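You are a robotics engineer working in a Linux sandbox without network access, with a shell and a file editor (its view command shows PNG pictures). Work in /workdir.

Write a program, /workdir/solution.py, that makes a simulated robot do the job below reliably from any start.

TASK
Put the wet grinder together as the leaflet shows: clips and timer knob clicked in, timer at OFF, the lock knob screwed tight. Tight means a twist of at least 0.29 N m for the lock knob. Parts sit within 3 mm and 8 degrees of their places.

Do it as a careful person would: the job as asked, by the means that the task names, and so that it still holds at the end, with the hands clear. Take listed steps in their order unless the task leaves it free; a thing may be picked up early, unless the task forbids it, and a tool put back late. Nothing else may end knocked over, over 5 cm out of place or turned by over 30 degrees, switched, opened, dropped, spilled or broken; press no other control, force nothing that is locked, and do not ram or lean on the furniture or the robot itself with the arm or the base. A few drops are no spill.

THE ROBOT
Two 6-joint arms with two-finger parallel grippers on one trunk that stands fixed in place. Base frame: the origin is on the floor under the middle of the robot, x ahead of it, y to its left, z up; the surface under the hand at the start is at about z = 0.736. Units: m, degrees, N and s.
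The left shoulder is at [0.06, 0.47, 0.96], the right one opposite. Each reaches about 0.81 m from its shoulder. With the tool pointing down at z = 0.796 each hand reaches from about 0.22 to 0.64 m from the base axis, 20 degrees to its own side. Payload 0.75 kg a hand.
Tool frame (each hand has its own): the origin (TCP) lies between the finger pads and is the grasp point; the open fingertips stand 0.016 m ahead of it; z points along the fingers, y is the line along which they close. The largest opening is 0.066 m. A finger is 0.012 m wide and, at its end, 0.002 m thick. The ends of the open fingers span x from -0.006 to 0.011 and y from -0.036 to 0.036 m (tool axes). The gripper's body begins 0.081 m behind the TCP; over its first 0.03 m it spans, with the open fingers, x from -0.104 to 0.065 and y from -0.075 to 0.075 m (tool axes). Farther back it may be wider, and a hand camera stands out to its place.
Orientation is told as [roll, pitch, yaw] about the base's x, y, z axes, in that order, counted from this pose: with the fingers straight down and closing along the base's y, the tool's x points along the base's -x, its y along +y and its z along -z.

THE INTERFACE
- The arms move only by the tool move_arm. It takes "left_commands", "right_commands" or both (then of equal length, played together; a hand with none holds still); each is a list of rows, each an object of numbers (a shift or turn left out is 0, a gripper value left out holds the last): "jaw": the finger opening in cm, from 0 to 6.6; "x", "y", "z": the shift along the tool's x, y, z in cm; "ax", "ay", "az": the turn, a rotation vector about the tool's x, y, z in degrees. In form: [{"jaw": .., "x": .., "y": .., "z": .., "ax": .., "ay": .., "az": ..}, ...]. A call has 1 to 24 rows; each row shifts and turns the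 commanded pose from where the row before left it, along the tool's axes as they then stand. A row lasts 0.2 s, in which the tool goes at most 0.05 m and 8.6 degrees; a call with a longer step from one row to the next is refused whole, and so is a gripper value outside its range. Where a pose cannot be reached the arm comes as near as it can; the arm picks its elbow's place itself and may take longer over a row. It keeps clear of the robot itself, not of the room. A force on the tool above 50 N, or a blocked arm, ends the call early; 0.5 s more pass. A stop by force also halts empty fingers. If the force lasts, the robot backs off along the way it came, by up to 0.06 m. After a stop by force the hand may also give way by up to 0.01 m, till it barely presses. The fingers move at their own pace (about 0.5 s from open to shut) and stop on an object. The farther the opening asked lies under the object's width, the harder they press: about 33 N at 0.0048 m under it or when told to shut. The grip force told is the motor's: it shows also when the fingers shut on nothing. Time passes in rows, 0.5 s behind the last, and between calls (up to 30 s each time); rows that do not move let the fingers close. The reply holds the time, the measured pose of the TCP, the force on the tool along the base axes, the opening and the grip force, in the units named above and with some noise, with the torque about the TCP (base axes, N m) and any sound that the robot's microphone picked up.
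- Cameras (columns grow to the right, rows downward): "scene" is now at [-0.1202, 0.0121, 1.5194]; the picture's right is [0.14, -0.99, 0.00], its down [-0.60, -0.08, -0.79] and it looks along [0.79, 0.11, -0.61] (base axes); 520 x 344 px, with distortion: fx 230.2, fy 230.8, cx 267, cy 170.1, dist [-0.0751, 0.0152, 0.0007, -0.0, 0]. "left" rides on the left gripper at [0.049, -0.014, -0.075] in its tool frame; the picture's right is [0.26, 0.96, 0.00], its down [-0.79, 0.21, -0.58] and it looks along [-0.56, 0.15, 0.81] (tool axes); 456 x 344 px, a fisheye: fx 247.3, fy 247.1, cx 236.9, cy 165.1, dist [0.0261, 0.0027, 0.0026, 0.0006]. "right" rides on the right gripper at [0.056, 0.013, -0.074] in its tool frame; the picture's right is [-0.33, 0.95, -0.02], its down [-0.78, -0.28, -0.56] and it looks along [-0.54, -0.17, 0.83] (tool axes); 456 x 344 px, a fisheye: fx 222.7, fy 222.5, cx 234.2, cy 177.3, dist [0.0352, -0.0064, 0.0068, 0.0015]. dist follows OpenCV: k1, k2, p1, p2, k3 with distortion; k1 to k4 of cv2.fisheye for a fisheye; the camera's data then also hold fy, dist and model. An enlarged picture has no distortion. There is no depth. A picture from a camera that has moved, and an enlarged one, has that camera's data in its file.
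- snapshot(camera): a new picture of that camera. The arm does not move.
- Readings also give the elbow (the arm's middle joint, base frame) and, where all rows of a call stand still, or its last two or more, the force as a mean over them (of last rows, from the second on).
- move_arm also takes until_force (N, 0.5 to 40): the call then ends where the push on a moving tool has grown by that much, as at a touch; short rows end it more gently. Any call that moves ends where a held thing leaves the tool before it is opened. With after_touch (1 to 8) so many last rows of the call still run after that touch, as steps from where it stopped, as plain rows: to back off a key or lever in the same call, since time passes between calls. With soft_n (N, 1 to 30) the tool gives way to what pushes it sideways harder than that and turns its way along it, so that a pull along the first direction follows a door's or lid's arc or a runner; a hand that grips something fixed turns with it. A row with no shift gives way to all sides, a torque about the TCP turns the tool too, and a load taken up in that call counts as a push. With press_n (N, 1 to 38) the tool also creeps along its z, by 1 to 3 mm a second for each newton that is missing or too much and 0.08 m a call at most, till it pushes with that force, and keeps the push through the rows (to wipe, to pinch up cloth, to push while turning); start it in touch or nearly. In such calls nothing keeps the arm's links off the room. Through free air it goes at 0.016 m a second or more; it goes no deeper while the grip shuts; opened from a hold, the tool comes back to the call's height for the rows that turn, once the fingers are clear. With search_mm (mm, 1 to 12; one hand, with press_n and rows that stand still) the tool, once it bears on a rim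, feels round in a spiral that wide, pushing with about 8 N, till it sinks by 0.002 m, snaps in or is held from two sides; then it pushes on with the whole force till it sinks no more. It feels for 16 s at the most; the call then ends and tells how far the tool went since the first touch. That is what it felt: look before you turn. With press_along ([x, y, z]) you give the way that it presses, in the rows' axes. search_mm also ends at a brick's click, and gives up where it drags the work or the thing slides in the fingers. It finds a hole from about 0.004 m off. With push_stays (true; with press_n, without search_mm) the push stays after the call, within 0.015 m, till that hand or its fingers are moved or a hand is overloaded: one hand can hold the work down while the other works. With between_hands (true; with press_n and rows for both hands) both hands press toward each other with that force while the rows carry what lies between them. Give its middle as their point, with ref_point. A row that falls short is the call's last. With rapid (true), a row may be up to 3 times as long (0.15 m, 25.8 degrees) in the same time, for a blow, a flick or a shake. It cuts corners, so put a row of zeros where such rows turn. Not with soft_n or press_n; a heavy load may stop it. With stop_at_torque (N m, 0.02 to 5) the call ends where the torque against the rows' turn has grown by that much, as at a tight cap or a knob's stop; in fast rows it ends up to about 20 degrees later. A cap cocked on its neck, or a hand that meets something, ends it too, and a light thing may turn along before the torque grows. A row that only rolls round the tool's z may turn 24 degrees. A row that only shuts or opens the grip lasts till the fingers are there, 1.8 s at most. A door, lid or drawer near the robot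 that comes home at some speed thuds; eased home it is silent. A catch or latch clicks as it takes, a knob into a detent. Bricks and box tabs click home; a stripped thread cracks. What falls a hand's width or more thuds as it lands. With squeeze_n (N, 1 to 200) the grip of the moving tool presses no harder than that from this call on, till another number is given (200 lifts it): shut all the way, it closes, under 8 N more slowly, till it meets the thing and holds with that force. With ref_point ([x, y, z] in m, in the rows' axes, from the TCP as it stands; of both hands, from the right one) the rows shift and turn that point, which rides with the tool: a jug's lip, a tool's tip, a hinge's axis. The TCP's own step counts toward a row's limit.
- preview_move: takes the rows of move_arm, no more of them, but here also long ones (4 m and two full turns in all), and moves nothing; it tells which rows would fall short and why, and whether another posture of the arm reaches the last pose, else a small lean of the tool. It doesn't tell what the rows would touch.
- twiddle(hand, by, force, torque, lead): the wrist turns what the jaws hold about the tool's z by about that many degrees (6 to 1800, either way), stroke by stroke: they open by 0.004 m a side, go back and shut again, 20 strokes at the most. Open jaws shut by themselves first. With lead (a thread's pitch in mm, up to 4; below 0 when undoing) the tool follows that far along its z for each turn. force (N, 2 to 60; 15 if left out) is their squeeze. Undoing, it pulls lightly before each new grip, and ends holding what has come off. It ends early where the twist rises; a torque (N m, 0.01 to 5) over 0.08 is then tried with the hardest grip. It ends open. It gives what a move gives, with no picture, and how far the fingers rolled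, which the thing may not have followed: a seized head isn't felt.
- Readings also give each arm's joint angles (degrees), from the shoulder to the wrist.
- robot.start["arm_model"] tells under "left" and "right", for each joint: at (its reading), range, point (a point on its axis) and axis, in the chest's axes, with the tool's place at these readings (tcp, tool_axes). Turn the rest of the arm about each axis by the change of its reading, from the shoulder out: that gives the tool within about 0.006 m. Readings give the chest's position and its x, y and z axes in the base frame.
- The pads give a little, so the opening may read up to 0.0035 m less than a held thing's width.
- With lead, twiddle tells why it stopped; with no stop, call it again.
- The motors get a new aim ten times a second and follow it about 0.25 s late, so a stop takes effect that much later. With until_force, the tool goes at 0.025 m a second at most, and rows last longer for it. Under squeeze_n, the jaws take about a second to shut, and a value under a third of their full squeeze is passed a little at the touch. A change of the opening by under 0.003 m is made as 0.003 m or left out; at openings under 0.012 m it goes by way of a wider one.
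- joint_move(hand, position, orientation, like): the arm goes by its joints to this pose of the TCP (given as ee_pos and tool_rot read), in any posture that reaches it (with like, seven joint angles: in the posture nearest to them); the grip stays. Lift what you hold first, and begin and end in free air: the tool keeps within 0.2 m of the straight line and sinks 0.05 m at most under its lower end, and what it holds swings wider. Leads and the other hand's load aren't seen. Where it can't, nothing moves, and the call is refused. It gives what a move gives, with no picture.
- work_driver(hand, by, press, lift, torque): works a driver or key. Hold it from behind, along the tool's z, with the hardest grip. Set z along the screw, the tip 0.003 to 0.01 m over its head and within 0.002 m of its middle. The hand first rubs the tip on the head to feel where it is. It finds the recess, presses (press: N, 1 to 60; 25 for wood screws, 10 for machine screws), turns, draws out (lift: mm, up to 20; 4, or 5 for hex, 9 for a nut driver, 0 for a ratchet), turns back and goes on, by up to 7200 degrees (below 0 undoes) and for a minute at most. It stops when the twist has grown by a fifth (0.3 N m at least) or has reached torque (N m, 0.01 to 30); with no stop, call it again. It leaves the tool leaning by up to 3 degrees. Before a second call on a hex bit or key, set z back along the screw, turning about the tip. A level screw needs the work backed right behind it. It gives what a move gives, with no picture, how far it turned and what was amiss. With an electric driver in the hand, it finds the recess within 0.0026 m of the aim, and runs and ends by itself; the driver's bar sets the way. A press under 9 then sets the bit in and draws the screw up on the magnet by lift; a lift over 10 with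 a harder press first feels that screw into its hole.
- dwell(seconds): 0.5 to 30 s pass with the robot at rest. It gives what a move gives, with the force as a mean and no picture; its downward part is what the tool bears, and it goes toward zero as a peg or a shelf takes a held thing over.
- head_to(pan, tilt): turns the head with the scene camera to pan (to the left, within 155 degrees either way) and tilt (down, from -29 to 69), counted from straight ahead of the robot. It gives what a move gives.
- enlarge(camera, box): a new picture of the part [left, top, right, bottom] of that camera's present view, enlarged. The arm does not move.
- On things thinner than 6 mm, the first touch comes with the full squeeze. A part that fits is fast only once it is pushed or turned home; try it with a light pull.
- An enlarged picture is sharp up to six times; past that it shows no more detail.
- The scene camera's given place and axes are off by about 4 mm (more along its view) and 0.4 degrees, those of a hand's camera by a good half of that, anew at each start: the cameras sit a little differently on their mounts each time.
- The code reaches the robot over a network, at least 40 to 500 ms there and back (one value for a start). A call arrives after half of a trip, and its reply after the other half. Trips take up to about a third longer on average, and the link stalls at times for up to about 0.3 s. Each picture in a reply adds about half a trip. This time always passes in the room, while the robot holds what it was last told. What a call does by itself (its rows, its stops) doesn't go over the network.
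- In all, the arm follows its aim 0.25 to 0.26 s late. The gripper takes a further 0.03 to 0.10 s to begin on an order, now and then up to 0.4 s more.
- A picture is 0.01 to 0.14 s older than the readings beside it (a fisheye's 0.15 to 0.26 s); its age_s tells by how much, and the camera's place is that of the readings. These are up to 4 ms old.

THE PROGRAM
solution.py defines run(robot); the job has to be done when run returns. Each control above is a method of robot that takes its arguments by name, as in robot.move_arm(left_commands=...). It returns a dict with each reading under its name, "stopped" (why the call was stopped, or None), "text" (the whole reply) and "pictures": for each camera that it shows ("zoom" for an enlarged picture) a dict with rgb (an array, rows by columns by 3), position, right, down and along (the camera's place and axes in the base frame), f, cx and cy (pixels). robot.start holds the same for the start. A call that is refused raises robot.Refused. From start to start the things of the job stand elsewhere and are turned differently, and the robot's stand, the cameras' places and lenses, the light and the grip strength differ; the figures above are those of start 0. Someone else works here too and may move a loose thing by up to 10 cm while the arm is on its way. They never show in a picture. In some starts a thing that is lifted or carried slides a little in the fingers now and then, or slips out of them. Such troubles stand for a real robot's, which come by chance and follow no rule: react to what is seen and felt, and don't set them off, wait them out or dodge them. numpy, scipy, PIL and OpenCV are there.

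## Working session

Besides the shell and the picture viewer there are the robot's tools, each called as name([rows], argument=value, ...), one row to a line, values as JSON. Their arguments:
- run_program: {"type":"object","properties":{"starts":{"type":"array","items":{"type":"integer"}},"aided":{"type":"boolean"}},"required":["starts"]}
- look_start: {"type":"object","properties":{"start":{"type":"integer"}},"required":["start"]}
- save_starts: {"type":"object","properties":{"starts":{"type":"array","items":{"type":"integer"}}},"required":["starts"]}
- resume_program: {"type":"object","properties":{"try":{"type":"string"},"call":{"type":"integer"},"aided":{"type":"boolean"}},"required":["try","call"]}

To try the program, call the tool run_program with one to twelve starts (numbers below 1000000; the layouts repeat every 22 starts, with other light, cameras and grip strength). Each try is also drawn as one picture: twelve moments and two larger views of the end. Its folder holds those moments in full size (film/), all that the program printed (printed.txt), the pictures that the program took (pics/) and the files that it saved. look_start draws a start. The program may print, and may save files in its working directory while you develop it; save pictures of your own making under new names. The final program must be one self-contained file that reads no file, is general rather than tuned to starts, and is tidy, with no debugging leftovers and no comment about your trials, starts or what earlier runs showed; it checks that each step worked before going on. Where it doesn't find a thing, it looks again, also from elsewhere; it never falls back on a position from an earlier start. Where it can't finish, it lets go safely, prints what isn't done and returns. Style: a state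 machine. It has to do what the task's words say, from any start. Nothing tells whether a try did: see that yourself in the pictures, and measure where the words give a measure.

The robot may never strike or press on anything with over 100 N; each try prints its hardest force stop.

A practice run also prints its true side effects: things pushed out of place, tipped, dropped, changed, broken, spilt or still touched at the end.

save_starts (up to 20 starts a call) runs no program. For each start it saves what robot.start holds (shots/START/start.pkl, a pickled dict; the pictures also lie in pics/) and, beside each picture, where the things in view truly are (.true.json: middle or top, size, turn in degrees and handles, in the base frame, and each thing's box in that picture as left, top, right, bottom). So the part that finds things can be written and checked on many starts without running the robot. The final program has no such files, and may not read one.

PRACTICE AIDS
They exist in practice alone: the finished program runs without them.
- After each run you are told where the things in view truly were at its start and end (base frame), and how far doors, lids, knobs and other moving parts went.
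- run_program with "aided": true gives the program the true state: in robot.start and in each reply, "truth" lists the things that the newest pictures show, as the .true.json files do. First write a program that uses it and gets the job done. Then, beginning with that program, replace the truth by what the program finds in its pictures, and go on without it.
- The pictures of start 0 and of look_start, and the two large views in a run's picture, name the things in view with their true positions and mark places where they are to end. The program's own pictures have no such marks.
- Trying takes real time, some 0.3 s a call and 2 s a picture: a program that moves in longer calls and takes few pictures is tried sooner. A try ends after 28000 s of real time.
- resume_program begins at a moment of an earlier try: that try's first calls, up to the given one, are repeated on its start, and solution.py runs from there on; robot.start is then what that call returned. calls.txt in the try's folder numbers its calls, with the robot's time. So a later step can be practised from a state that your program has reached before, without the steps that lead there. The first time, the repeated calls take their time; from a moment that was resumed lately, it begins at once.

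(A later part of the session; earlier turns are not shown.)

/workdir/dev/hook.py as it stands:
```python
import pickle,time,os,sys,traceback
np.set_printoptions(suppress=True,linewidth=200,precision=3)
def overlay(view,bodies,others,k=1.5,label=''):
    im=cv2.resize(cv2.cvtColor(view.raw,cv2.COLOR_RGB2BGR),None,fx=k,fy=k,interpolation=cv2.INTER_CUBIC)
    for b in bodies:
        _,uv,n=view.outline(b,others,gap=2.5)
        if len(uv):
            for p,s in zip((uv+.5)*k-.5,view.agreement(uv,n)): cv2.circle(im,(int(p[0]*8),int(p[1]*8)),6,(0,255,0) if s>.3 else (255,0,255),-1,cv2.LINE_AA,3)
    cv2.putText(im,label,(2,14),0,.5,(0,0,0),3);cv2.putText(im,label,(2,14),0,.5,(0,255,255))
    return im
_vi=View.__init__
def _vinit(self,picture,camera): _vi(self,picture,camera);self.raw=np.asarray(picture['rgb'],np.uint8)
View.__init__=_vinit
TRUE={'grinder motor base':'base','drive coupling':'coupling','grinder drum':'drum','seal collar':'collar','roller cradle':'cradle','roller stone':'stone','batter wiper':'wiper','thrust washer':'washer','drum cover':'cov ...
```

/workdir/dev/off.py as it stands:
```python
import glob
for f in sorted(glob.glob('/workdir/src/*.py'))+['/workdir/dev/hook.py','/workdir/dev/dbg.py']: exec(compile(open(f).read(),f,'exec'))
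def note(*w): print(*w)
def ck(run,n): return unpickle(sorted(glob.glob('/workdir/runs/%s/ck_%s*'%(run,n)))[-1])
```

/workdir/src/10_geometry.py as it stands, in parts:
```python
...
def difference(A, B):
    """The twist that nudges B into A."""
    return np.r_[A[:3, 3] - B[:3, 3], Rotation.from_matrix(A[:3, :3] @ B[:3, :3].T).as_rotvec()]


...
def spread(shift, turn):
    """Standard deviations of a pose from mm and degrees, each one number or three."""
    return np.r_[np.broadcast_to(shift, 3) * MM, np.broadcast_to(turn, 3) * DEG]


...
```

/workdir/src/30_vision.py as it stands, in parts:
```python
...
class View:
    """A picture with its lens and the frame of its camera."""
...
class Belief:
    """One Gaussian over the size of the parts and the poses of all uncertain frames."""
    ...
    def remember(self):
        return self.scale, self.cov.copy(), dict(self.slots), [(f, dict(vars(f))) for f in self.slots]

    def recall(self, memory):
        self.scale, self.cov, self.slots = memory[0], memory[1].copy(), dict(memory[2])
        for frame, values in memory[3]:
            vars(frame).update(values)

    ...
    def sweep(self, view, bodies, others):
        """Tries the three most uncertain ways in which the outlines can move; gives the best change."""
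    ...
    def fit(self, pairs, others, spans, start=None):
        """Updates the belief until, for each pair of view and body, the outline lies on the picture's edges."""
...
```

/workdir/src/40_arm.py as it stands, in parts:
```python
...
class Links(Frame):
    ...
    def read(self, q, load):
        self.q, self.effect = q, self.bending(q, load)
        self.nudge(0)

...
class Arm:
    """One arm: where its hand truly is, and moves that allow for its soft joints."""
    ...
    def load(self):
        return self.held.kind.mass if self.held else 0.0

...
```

View /tmp/a.png

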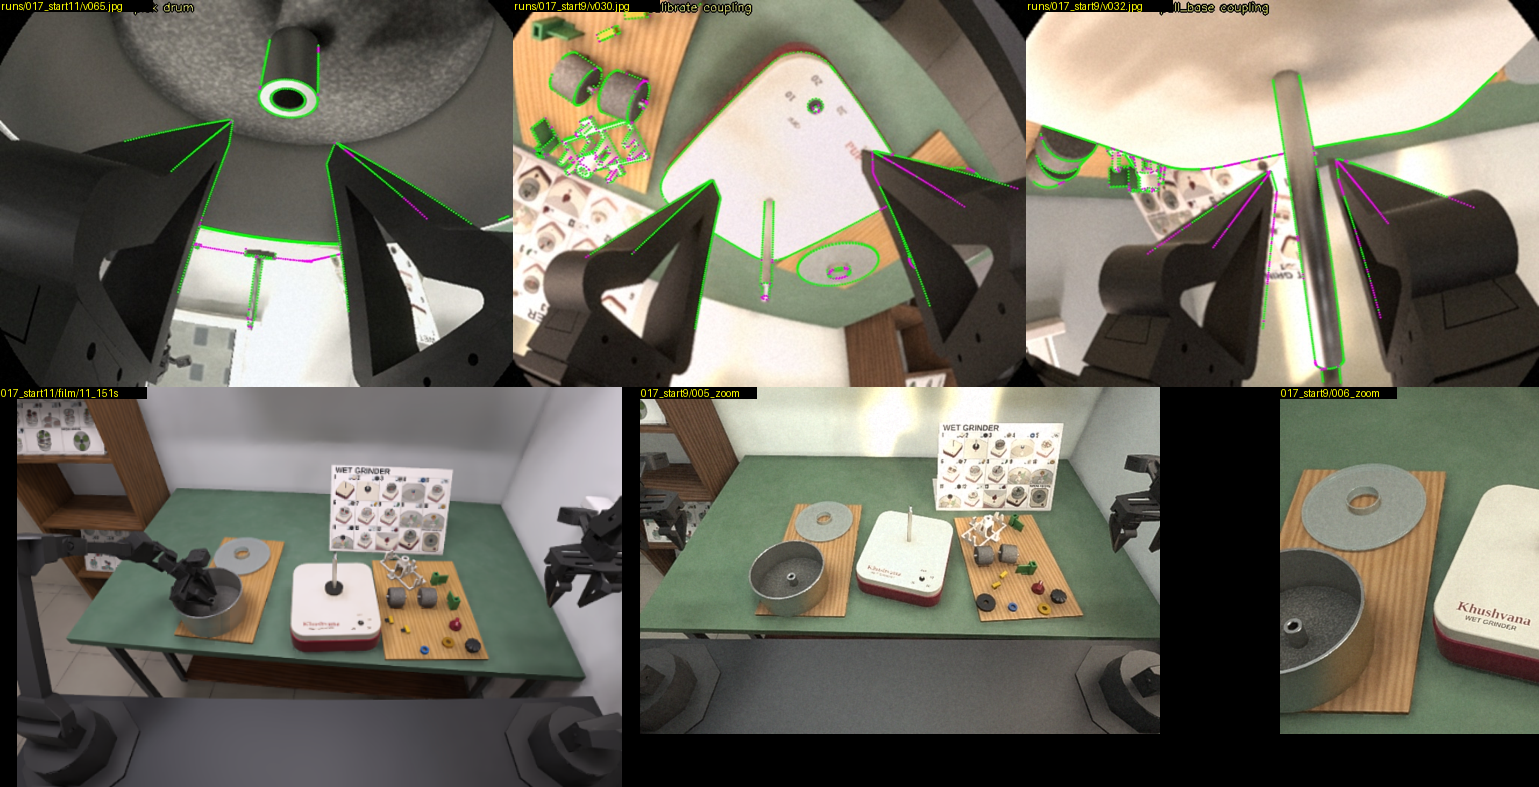

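```bash
cd /workdir; cat > /tmp/b.py <<'E'
exec(open('dev/off.py').read())
ims=[]
for k in range(12):
    R=type('R',(),dict(start=pickle.load(open(f'shots/{k}/start.pkl','rb'))))
    for side in('left','right'):
        B=Belief();a=Arm(R,side,B);v=View(R.start['pictures'][side],a.camera);M=a.camera.T;mem=B.remember();out=[]
        for mode in range(3):
            B.recall(mem);P=[(v,f) for f in a.fingers]
            if mode==0: m=B.fit(P,a.fingers,(10,7,5,3,2))
            if mode==1: m=B.fit(P,a.fingers,(6,4,3,2,1.5),B.sweep(v,a.fingers,a.fingers))
            if mode==2: m=B.fit(P,a.fingers,(20,14,10,7,5,3,2,1.5))
            out.append('%.2f %s'%(np.mean([x.score for x in m]),(difference(a.camera.T,M)/spread(1,1)).round(1)))
            if mode==1 and k in(9,4,1): ims.append(overlay(v,a.fingers,a.fingers,1.1,str(k)))
        print(k,side[0],*out)
cv2.imwrite('/tmp/a.png',np.vstack([np.hstack(ims[i::2]) for i in(0,1)]))
E
python /tmp/b.py
```

```text
0 l 0.88 [ 1.3  1.1  0.3  0.1  0.  -0.1] 0.88 [ 1.3  1.1  0.3  0.1  0.  -0.1] 0.88 [ 1.3  1.1  0.3  0.1  0.  -0.1]
0 r 0.84 [-1.5  0.6 -0.2 -0.1 -0.   0.1] 0.84 [-1.5  0.6 -0.2 -0.1 -0.   0.1] 0.84 [-1.5  0.6 -0.2 -0.1 -0.   0.1]
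1 l 0.83 [-0.3  1.4  0.4 -0.   0.1  0. ] 0.83 [-0.3  1.4  0.4 -0.   0.1  0. ] 0.83 [-0.3  1.4  0.4 -0.   0.1  0. ]
1 r 0.82 [ 1.8  2.1 -3.  -0.2  0.1  0.1] 0.82 [ 1.9  2.1 -3.  -0.2  0.1  0.1] 0.82 [ 1.9  2.1 -2.9 -0.2  0.1  0.1]
2 l 0.91 [ 2.5  0.4 -4.7 -0.   0.   0.2] 0.91 [ 2.5  0.4 -4.6 -0.   0.   0.2] 0.91 [ 2.5  0.4 -4.6 -0.   0.   0.2]
2 r 0.79 [-1.1 -0.2  1.9 -0.   0.1  0. ] 0.79 [-1.1 -0.2  1.9 -0.   0.1  0. ] 0.79 [-1.1 -0.2  1.9 -0.   0.1  0. ]
3 l 0.86 [-3.1 -1.2 -2.   0.  -0.1  0.2] 0.86 [-3.1 -1.2 -1.9  0.  -0.1  0.2] 0.86 [-3.1 -1.2 -1.9  0.  -0.1  0.2]
3 r 0.84 [ 0.5 -1.2 -2.5 -0.   0.1  0. ] 0.84 [ 0.5 -1.2 -2.5 -0.   0.1  0. ] 0.84 [ 0.5 -1.2 -2.5 -0.   0.1  0. ]
4 l 0.85 [-0.9  0.7 -0.4  0.1  0.1 -0. ] 0.85 [-0.9  0.7 -0.4  0.1  0.1 -0. ] 0.85 [-0.9  0.7 -0.4  0.1  0.1 -0. ]
4 r 0.88 [-3.6 -2.3  2.1  0.1 -0.1 -0. ] 0.88 [-3.6 -2.3  2.1  0.1 -0.1 -0. ] 0.88 [-3.6 -2.3  2.1  0.1 -0.1 -0. ]
5 l 0.82 [ 0.7  1.4  0.8 -0.  -0.1  0.1] 0.82 [ 0.7  1.4  0.8 -0.  -0.1  0.1] 0.82 [ 0.7  1.4  0.8 -0.  -0.1  0.1]
5 r 0.83 [ 3.   0.7 -2.8 -0.  -0.1  0. ] 0.83 [ 3.   0.7 -2.8 -0.  -0.1  0. ] 0.83 [ 3.   0.7 -2.8 -0.  -0.1  0. ]
6 l 0.83 [ 1.4 -0.2 -2.2  0.   0.  -0.1] 0.83 [ 1.4 -0.1 -2.2  0.   0.  -0.1] 0.83 [ 1.4 -0.1 -2.2  0.   0.  -0.1]
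6 r 0.86 [ 3.4 -0.7  0.4 -0.1  0.1  0.1] 0.86 [ 3.4 -0.6  0.3 -0.1  0.1  0.1] 0.86 [ 3.4 -0.6  0.3 -0.1  0.1  0.1]
7 l 0.82 [-1.5  3.5 -0.8 -0.1  0.1  0.1] 0.82 [-1.5  3.5 -0.8 -0.1  0.1  0.1] 0.82 [-1.5  3.5 -0.8 -0.1  0.1  0.1]
7 r 0.84 [ 1.3  1.   0.2 -0.1 -0.1  0.1] 0.84 [ 1.3  1.1  0.2 -0.1 -0.1  0.1] 0.84 [ 1.3  1.1  0.2 -0.1 -0.1  0.1]
8 l 0.86 [ 0.6 -0.4  1.1  0.   0.1  0.2] 0.86 [ 0.6 -0.4  1.1 -0.   0.1  0.1] 0.86 [ 0.6 -0.4  1.1 -0.   0.1  0.2]
8 r 0.78 [-0.3  1.1 -0.7 -0.2  0.2  0.2] 0.78 [-0.3  1.2 -0.7 -0.2  0.1  0.2] 0.78 [-0.3  1.2 -0.7 -0.2  0.1  0.2]
9 l 0.80 [-3.2 -0.3  0.3  0.   0.  -0.1] 0.80 [-3.2 -0.2  0.3  0.   0.  -0.1] 0.80 [-3.2 -0.2  0.3  0.   0.  -0.1]
9 r 0.63 [ 1.4 -1.1  3.   0.4  0.1 -0.7] 0.80 [ 3.7  1.8 -4.2  0.   0.1 -0. ] 0.80 [ 3.7  1.8 -4.2  0.   0.1 -0. ]
10 l 0.78 [-1.5  1.9 -0.6  0.1  0.1 -0.1] 0.78 [-1.4  1.9 -0.6  0.   0.1 -0.1] 0.78 [-1.4  1.9 -0.6  0.   0.1 -0.1]
10 r 0.84 [-1.6  0.3 -3.6  0.1 -0.1 -0. ] 0.84 [-1.6  0.3 -3.6  0.1 -0.1 -0. ] 0.84 [-1.6  0.3 -3.6  0.1 -0.1 -0. ]
11 l 0.76 [-1.7  2.7  1.6 -0.1  0.1  0.1] 0.76 [-1.7  2.7  1.6 -0.1  0.1  0.1] 0.76 [-1.7  2.7  1.5 -0.1  0.1  0.1]
11 r 0.87 [-1.  -1.  -3.2 -0.1 -0.  -0. ] 0.86 [-1.  -1.  -3.3 -0.1 -0.  -0. ] 0.86 [-1.  -1.  -3.3 -0.1 -0.  -0. ]
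```

```bash
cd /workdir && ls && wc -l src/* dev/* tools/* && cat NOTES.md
```

```text
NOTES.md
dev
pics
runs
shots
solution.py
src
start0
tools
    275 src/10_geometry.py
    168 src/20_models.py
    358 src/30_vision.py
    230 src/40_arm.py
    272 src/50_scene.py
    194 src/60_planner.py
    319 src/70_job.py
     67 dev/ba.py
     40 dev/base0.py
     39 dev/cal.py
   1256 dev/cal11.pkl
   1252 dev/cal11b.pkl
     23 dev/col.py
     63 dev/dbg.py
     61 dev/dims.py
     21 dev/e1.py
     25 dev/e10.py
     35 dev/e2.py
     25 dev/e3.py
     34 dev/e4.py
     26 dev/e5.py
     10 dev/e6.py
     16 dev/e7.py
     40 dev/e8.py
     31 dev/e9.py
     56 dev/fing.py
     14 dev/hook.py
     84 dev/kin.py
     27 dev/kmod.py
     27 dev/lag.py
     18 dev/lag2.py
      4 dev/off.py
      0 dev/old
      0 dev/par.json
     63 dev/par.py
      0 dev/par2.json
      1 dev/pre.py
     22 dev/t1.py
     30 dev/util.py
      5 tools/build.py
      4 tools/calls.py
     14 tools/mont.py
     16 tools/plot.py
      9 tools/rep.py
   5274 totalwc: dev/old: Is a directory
```

```bash
cd /workdir && cat src/10_geometry.py src/20_models.py
```

```text
import numpy as np
import cv2
from scipy.spatial import ConvexHull
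from scipy.spatial.transform import Rotation

MM = 0.001
DEG = np.pi / 180
UP = np.array([0.0, 0.0, 1.0])


# ---------------------------------------------------------------- poses

def rot_x(a):
    c, s = np.cos(a), np.sin(a)
    return np.array([[1, 0, 0], [0, c, -s], [0, s, c]])


def rot_y(a):
    c, s = np.cos(a), np.sin(a)
    return np.array([[c, 0, s], [0, 1, 0], [-s, 0, c]])


def rot_z(a):
    c, s = np.cos(a), np.sin(a)
    return np.array([[c, -s, 0], [s, c, 0], [0, 0, 1]])


def pose(p=(0, 0, 0), R=None):
    T = np.eye(4)
    T[:3, 3] = p
    if R is not None:
        T[:3, :3] = R
    return T


def inverse(T):
    return pose(-T[:3, :3].T @ T[:3, 3], T[:3, :3].T)


def apply(T, points):
    return np.asarray(points, float) @ T[:3, :3].T + T[:3, 3]


def shifted(T, by):
    return pose(T[:3, 3] + by, T[:3, :3])


def about(point, R):
    """The turn R about a point."""
    return pose(point - R @ point, R)


def nudged(T, twist):
    """T shifted and turned about its own origin, in its parent's axes."""
    return pose(T[:3, 3] + twist[:3], cv2.Rodrigues(np.array(twist[3:], float))[0] @ T[:3, :3])


def difference(A, B):
    """The twist that nudges B into A."""
    return np.r_[A[:3, 3] - B[:3, 3], Rotation.from_matrix(A[:3, :3] @ B[:3, :3].T).as_rotvec()]


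def unit(v):
    return v / (np.linalg.norm(v, axis=-1, keepdims=True) + 1e-12)


def wrap(a, period=2 * np.pi):
    return (a + period / 2) % period - period / 2


def yaw_of(T):
    return np.arctan2(T[1, 0] - T[0, 1], T[0, 0] + T[1, 1])


def tilt_of(T):
    return np.arccos(np.clip(T[2, 2], -1, 1))


def heading_of(v):
    return np.arctan2(v[1], v[0])


def spread(shift, turn):
    """Standard deviations of a pose from mm and degrees, each one number or three."""
    return np.r_[np.broadcast_to(shift, 3) * MM, np.broadcast_to(turn, 3) * DEG]


# ---------------------------------------------------------------- solids (sizes are given in mm)

class Block:
    """A convex solid, the hull of its corners."""

    def __init__(self, corners, drawn=True):
        self.corners = np.array(corners, float) * MM
        self.drawn = drawn
        self.hull = ConvexHull(self.corners)
        self.planes = np.unique(self.hull.equations.round(7), axis=0)

    def distance(self, points):
        return (points @ self.planes[:, :3].T + self.planes[:, 3]).max(-1)

    def hides(self, points, eye):
        start = points @ self.planes[:, :3].T + self.planes[:, 3]
        rise = self.planes[:, :3] @ eye + self.planes[:, 3] - start
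        t = -start / np.where(np.abs(rise) < 1e-12, 1e-12, rise)
        return np.where(rise < 0, t, 0).max(1) < np.where(rise >= 0, t, 1).min(1)

    def edges(self):
        """Rows of point, direction and the normals of the two faces that meet there."""
        rows = []
        for i, face in enumerate(self.hull.simplices):
            for k, j in enumerate(self.hull.neighbors[i]):
                n1, n2 = self.hull.equations[[i, j], :3]
                if j > i and n1 @ n2 < 0.9995:
                    a, b = self.corners[np.delete(face, k)]
                    n = max(1, round(np.linalg.norm(b - a) / Shape.SPACING))
                    rows += [np.r_[a + (b - a) * (m + 0.5) / n, unit(b - a), n1, n2] for m in range(n)]
        return np.array(rows)

    def limbs(self, eye):
        return np.zeros((0, 9))

    def surface(self, step):
        points = list(self.corners)
        for a, b, c in self.corners[self.hull.simplices]:
            n = int(max(np.linalg.norm(e) for e in (b - a, c - a, c - b)) / step) + 1
            points += [a + (b - a) * i / n + (c - a) * j / n for i in range(n + 1) for j in range(n + 1 - i)]
        return np.array(points)


class Round:
    """A cylinder or cone about the z axis of its frame, with or without a bore."""

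    def __init__(self, z0, z1, r0, r1=None, bore=0.0, at=(0, 0, 0), axes=None, drawn=True):
        self.z0, self.z1, self.r0, self.bore = z0 * MM, z1 * MM, r0 * MM, bore * MM
        self.r1 = self.r0 if r1 is None else r1 * MM
        self.slope = (self.r1 - self.r0) / (self.z1 - self.z0)
        self.frame = pose(np.array(at) * MM, axes)
        self.local = inverse(self.frame)
        self.drawn = drawn
        r = max(self.r0, self.r1)
        self.corners = apply(self.frame, [(x, y, z) for x in (-r, r) for y in (-r, r) for z in (self.z0, self.z1)])

    def radius(self, z):
        return self.r0 + self.slope * (z - self.z0)

    def distance(self, points):
        x, y, z = np.moveaxis(apply(self.local, points), -1, 0)
        r = np.hypot(x, y)
        d = np.maximum((r - self.radius(z)) / np.hypot(1, self.slope), np.maximum(self.z0 - z, z - self.z1))
        return np.maximum(d, self.bore - r) if self.bore else d

    def hides(self, points, eye):
        p = apply(self.local, points)
        d = apply(self.local, eye) - p
        dz = np.where(np.abs(d[:, 2]) < 1e-9, 1e-9, d[:, 2])
        ta, tb = (self.z0 - p[:, 2]) / dz, (self.z1 - p[:, 2]) / dz
        lo, hi = np.maximum(np.minimum(ta, tb), 0), np.minimum(np.maximum(ta, tb), 1)
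        grow = self.slope * dz
        curve = (d[:, :2] ** 2).sum(1) - grow ** 2
        nearest = (self.radius(p[:, 2]) * grow - (p[:, :2] * d[:, :2]).sum(1)) / np.maximum(curve, 1e-12)
        t = np.stack([lo, hi, np.clip(nearest, lo, np.maximum(lo, hi))])
        r = np.hypot(p[:, 0] + t * d[:, 0], p[:, 1] + t * d[:, 1])
        return (lo < hi) & (r < self.radius(p[:, 2] + t * dz)).any(0) & (r.max(0) > self.bore)

    def placed(self, points, *directions):
        R = self.frame[:3, :3]
        return np.hstack([apply(self.frame, points)] + [np.broadcast_to(d, points.shape) @ R.T for d in directions])

    @staticmethod
    def spokes(r, step):
        a = np.linspace(0, 2 * np.pi, max(6, int(2 * np.pi * r / step)), endpoint=False)
        return np.c_[np.cos(a), np.sin(a), 0 * a]

    def edges(self):
        rows = []
        for z, r, face in ((self.z0, self.r0, -UP), (self.z1, self.r1, UP)):
            out = self.spokes(r, Shape.SPACING)
            rows.append(self.placed(out * r + z * UP, np.cross(UP, out), unit(out - self.slope * UP), face))
            if self.bore:
                out = self.spokes(self.bore, Shape.SPACING)
                rows.append(self.placed(out * self.bore + z * UP, np.cross(UP, out), -out, face))
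        return np.vstack(rows)

    def limbs(self, eye):
        """Rows of point, direction and normal along the two lines where the sight grazes the mantle."""
        e = apply(self.local, eye)
        c = self.radius(e[2]) / (np.hypot(e[0], e[1]) + 1e-9)
        if abs(c) > 0.97:
            return np.zeros((0, 9))
        n = max(1, round((self.z1 - self.z0) / Shape.SPACING))
        z = (self.z0 + (self.z1 - self.z0) * (np.arange(n) + 0.5) / n)[:, None]
        rows = []
        for side in (-1, 1):
            out = rot_z(heading_of(e) + side * np.arccos(c))[:, 0]
            rows.append(self.placed(out * self.radius(z) + z * UP, unit(UP + self.slope * out), out))
        return np.vstack(rows)

    def surface(self, step):
        rings = [(self.radius(z), z) for z in np.linspace(self.z0, self.z1, int((self.z1 - self.z0) / step) + 2)]
        for z, r in ((self.z0, self.r0), (self.z1, self.r1)):
            rings += [(q, z) for q in np.arange(self.bore, r, step)]
        return apply(self.frame, np.vstack([self.spokes(r, step) * r + z * UP for r, z in rings]))


class Shape:
    """A union of solids with the edges that a camera can see on it."""
    SPACING = 0.8 * MM

    def __init__(self, *solids):
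        self.solids = solids
        corners = np.vstack([s.corners for s in solids])
        self.middle = (corners.min(0) + corners.max(0)) / 2
        self.half = corners.max(0) - self.middle
        self.reach = np.linalg.norm(corners - self.middle, axis=1).max()
        self.top = corners[:, 2].max()
        self.lines = self.outer_edges()
        self.clouds = {}

    def outer_edges(self):
        rows = np.vstack([np.zeros((0, 12))] + [s.edges() for s in self.solids if s.drawn])
        a = (np.arange(24) + 0.5) * np.pi / 12
        u, v = rows[:, None, 6:9], np.cross(rows[:, 3:6], rows[:, 6:9])[:, None]
        around = rows[:, None, :3] + 0.1 * MM * (u * np.cos(a)[:, None] + v * np.sin(a)[:, None])
        inside = np.stack([s.distance(around) < 0 for s in self.solids])
        alone = inside.any(2).sum(0) <= 1
        return rows[alone | (inside.any(0).mean(1) < 0.45)]

    def distance(self, points):
        return np.min([s.distance(points) for s in self.solids], axis=0)

    def hides(self, points, eye):
        hidden = np.zeros(len(points), bool)
        near = np.linalg.norm(np.cross(unit(points - eye), self.middle - eye), axis=1) < self.reach
        if near.any():
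            hidden[near] = np.any([s.hides(points[near], eye) for s in self.solids], axis=0)
        return hidden

    def outline(self, eye, every):
        """Points, directions and slightly lifted points of the edges that face the eye."""
        p, n1, n2 = self.lines[:, :3], self.lines[:, 6:9], self.lines[:, 9:]
        f1, f2 = ((eye - p) * n1).sum(1) > 0, ((eye - p) * n2).sum(1) > 0
        shown = (f1 != f2) | (f1 & ((n1 * n2).sum(1) < 0.6))
        rows = np.vstack([np.c_[self.lines[shown, :6], unit(n1 + n2)[shown]]]
                         + [s.limbs(eye) for s in self.solids if s.drawn])[::every]
        lifted = rows[:, :3] + 0.1 * MM * rows[:, 6:]
        free = ~self.hides(lifted, eye)
        return rows[free, :3], rows[free, 3:6], lifted[free]

    def cloud(self, step):
        if step not in self.clouds:
            points = np.vstack([s.surface(step) for s in self.solids])
            points = points[self.distance(points) > -0.2 * MM]
            self.clouds[step] = points[np.unique((points / step).round(), axis=0, return_index=True)[1]]
        return self.clouds[step]


def box(x0, x1, y0, y1, z0, z1, **how):
    return Block([(x, y, z) for x in (x0, x1) for y in (y0, y1) for z in (z0, z1)], **how)


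def loft(*levels, **how):
    """The hull of level rectangles, each given as z, x0, x1, y0, y1."""
    return Block([(x, y, z) for z, x0, x1, y0, y1 in levels for x in (x0, x1) for y in (y0, y1)], **how)


def cushion(x0, x1, half_y, radius, levels, **how):
    """A box with round corners; each level is a height and an inset."""
    corners = []
    for z, inset in levels:
        for k, (x, y) in enumerate([(x1 - radius, half_y - radius), (x0 + radius, half_y - radius),
                                    (x0 + radius, radius - half_y), (x1 - radius, radius - half_y)]):
            for a in (k + np.linspace(0, 1, 9)) * np.pi / 2:
                corners.append((x + (radius - inset) * np.cos(a), y + (radius - inset) * np.sin(a), z))
    return Block(corners, **how)


# ---------------------------------------------------------------- the gripper

FINGERTIP = np.array([2.3, 0, 17.1]) * MM
WIDEST = 66 * MM

FINGERS = {s: Shape(loft((17.1, -2.6, 7.2, s * 0.2, s * 1.4), (-35, -21.2, 17.3, s * 5.5, s * 24.7)),
                    loft((-35, -21.2, 17.3, s * 5.5, s * 24.7), (-62, -31, 20, s * 6.5, s * 24.7),
                         (-78, -31, 20, s * 6.5, s * 24.7), drawn=False),
                    Round(6.2, 24.7, 22, at=(12.9, 0, -62.7), axes=rot_x(-s * np.pi / 2), drawn=False))
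           for s in (-1, 1)}


def palm_shape(camera):
    """The gripper behind its fingers, with the hand camera that stands out to the given place."""
    x, y, z = camera / MM
    return Shape(*[box(*sides, drawn=False) for sides in (
        (-24, 24, -76, 76, -108, -80), (-34, 30, -30, 30, -160, -108), (-108, -24, -26, 26, -135, -86),
        (-40, 40, -45, 45, -240, -160), (24, x + 12, y - 12, y + 12, z - 24, z + 8))])


DECK = Shape(box(-300, 185, -620, 620, 400, 845, drawn=False))


# ---------------------------------------------------------------- the grinder

BASE_TOP, SHAFT_TIP, BOARD = 85.1, 216.0, 10.0
STUB = (-120.6, -63.5, BASE_TOP)
ACROSS = rot_y(np.pi / 2)


def base_shape():
    return Shape(cushion(-155.3, 112.3, 117.5, 41, [(60.8, 0), (81.3, 0), (83.2, 0.5), (84.6, 1.9), (BASE_TOP, 3.8)]),
                 cushion(-157.7, 114.7, 120, 43.5, [(0, 0), (57, 0)], drawn=False),
                 Round(BASE_TOP, 202.4, 5.6), Round(202.4, 205, 5.6, 3.5), Round(205, SHAFT_TIP - 1.2, 3.5),
                 Round(SHAFT_TIP - 1.2, SHAFT_TIP, 3.5, 2.5),
                 Round(0, 0.5, 7.3, at=STUB), Round(0.5, 8.3, 2.7, at=STUB), Round(8.3, 9.3, 2.7, 1.7, at=STUB))


def drum_shape():
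    return Shape(Round(0, 9, 93.7, bore=6.8), Round(9, 86, 93.7, bore=90.9), Round(86, 88, 95.7, bore=90.9),
                 Round(9, 46, 11.9, bore=6.8))


def cradle_shape():
    solids = [box(-14.5, 14.5, -14.5, 14.5, 38, 43.5), Round(43.5, 63, 12.6, bore=6.2)]
    for s in (-1, 1):
        y = s * 45.2
        solids += [box(-76, 76, s * 30.2, s * 35.2, 0, 6.9), box(-11.6, 11.6, s * 35.2, s * 55.8, 0, 6.9),
                   loft((6.9, -5.8, 5.8, y - 3.9, y + 3.9), (30.6, -5.8, 5.8, y - 3.9, y + 3.9),
                        (32.3, -5.1, 5.1, y - 3.1, y + 3.1))]
        for x0, x1, top in ((s * 70.3, s * 76, 37.8), (s * 14.5, s * 20.2, 43.5)):
            prong = [(5.4, 6.9), (5.4, top - 4), (6.6, top), (13.5, top), (18.9, 6.9)]
            solids += [box(x0, x1, -30.2, 30.2, 0, 6.9), box(x0, x1, -5.4, 5.4, 6.9, 12.8)]
            solids += [Block([(x, t * y, z) for x in (x0, x1) for y, z in prong]) for t in (-1, 1)]
    return Shape(*solids)


def stone_shape():
    return Shape(Round(-19.8, 19.8, 27.9, axes=ACROSS), Round(-22.1, -19.8, 25.6, 27.9, axes=ACROSS),
                 Round(19.8, 22.1, 27.9, 25.6, axes=ACROSS), Round(-30, 30, 4.8, axes=ACROSS))


def clip_shape():
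    return Shape(box(-4.4, 4.4, -12.2, 12.2, 11.6, 22.7),
                 loft((0, -2.4, 2.4, -4.1, 4.1), (1.5, -2.4, 2.4, -5, 5), (11.6, -2.4, 2.4, -5, 5)))


def wiper_shape():
    return Shape(box(-8.1, -4.1, -10, 10, 0, 42.1), box(4.1, 8.1, -10, 10, 0, 42.1),
                 box(-4.1, 4.1, -10, -6.1, 0, 42.1), box(-4.1, 4.1, 6.1, 10, 0, 42.1),
                 box(8.1, 42, -1.7, 1.7, 0, 33.9), box(8.1, 24, -7.5, 7.5, 0, 2.5))


def lock_shape():
    return Shape(Round(0, 14.7, 10.7), Round(14.7, 26.2, 19.6), Round(26.2, 28, 19.6, 13.8))


def cover_shape():
    return Shape(Round(0, 6.5, 89, bore=86, drawn=False), Round(6.5, 9, 96.2, bore=23.4), Round(9, 25, 26.5, bore=23.4))


def timer_shape():
    return Shape(Round(0, 10.4, 16.8), box(-15.4, 15.4, -5.3, 5.3, 10.4, 24.2), box(2.7, 13.5, -1.3, 1.3, 24.2, 24.4))


def ring_shape(radius, height):
    return Shape(Round(0, height, radius, bore=6.5))


class Hold:
    """The pose of a hand on a part: the fingers close on a point and lean about the line along which they close."""

    def __init__(self, point, width, lean, across=0, depth=5.5, cost=0.0):
        R = rot_z(across * DEG) @ rot_y(np.pi - lean * DEG)
        beyond = max(3.0, depth - 4 * abs(np.sin(lean * DEG))) * MM
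        self.point, self.width = np.array(point) * MM, width * MM
        self.T = pose(self.point + R @ (beyond * UP - FINGERTIP), R)
        self.cost = cost + (lean / 40) ** 2


def holds(point, width, lean, step=5, **how):
    return [Hold(point, width, a, **how) for a in np.arange(-lean, lean + 1, step)]


def turns(count, about_axis=rot_z):
    return [pose(R=about_axis(2 * np.pi * k / count)) for k in range(count)]


def place(x, y, z, yaw=0):
    return pose(np.array([x, y, z]) * MM, rot_z(yaw * DEG))


class Kind:
    """What is known of a kind of part before it is seen.

    alike: turns that leave it unchanged; rests: its other ways of lying; on, seats: where it belongs;
    entry: the height (mm) over its seat at which it first meets what takes it; mass: in kg.
    """

    def __init__(self, name, shape, colour, alike, grips=(), on=None, seats=(), entry=0.0, rests=(), mass=0.02):
        self.name, self.shape, self.colour, self.alike = name, shape, colour, np.array(alike)
        self.holds, self.on, self.seats, self.entry, self.mass = list(grips), on, seats, entry * MM, mass
        self.rests = [np.eye(3)] + list(rests)

    def period(self, rest):
        """The turn about the vertical, in degrees, after which it lies as before."""
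        return next(a for a in (10, 180, 360) if np.isclose(rest @ self.alike[:, :3, :3], rot_z(a * DEG) @ rest).all((1, 2)).any())


def ring(name, colour, radius, height, level, grip, rests=()):
    return Kind(name, ring_shape(radius, height), colour, turns(36) + [about(height / 2 * MM * UP, rot_x(np.pi)) @ T for T in turns(36)],
                holds((0, 0, grip), 2 * radius, 60 if not rests else 90), "base", [place(0, 0, level)],
                SHAFT_TIP - level, rests)


def catalogue():
    """The kinds of parts in the order of the leaflet."""
    sideways = [rot_x(np.pi / 2), rot_x(-np.pi / 2)]
    return [
        Kind("base", base_shape(), "white", turns(1), [h for a in range(0, 360, 15) for h in holds((0, 0, BASE_TOP + 18), 11.2, 70, across=a, depth=14)]),
        ring("coupling", "dark", 25.6, 11.4, BASE_TOP, 8.0),
        Kind("drum", drum_shape(), "grey", turns(36), holds((0, 0, 38), 23.8, 40, depth=9), "base",
             [place(0, 0, 96.6)], SHAFT_TIP - 96.6, mass=0.5),
        ring("collar", "blue", 11.5, 9.2, 142.4, 7.3),
        Kind("cradle", cradle_shape(), "white", turns(2),
             [h for a in range(0, 180, 10) for h in holds((0, 0, 55), 25.2, 50, across=a, depth=7)], "base",
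             [place(0, 0, 113, 90)], SHAFT_TIP - 151, mass=0.1),
        Kind("stone", stone_shape(), "grey", [a @ b for a in turns(2) for b in turns(36, rot_x)],
             holds((0, 0, 0), 55.8, 45, 3, depth=7), "cradle", [place(45.3, 0, 18), place(-45.3, 0, 18, 180)], 54,
             mass=0.25),
        Kind("clip", clip_shape(), "yellow", turns(2), holds((0, 0, 18.5), 24.6, 132, 4, depth=4.5), "cradle",
             [place(73.2, 0, 26.2), place(-73.2, 0, 26.2, 180)], 12, [ACROSS, rot_x(np.pi)]),
        Kind("wiper", wiper_shape(), "green", turns(1),
             [h for a in (0, 180) for h in holds((0, 0, 34), 20, 50, across=a, depth=9)], "cradle",
             [place(0, 45.2, 6.9, 90), place(0, -45.2, 6.9, -90)], 26, sideways + [rot_y(-np.pi / 2)]),
        ring("sleeve", "grey", 10.5, 19.5, 176, 12, [ACROSS]),
        ring("washer", "yellow", 16.2, 8.5, 195.4, 7.2),
        Kind("lock knob", lock_shape(), "dark", turns(36), holds((0, 0, 20), 39.2, 45, depth=7), "base",
             [place(0, 0, 204)], SHAFT_TIP - 204),
        Kind("cover", cover_shape(), "white", turns(36), holds((0, 0, 18.5), 53, 50, depth=7), "base",
             [place(0, 0, 178.2)], 48, mass=0.1),
        Kind("timer knob", timer_shape(), "red", turns(1),
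             [h for a in (0, 180) for h in holds((0, 0, 19), 10.6, 60, across=a)]
             + [h for a in (90, 270) for h in holds((0, 0, 19), 31, 60, across=a, cost=0.5)], "base",
             [place(STUB[0], STUB[1], BASE_TOP + 0.5)], 9),
    ]
```

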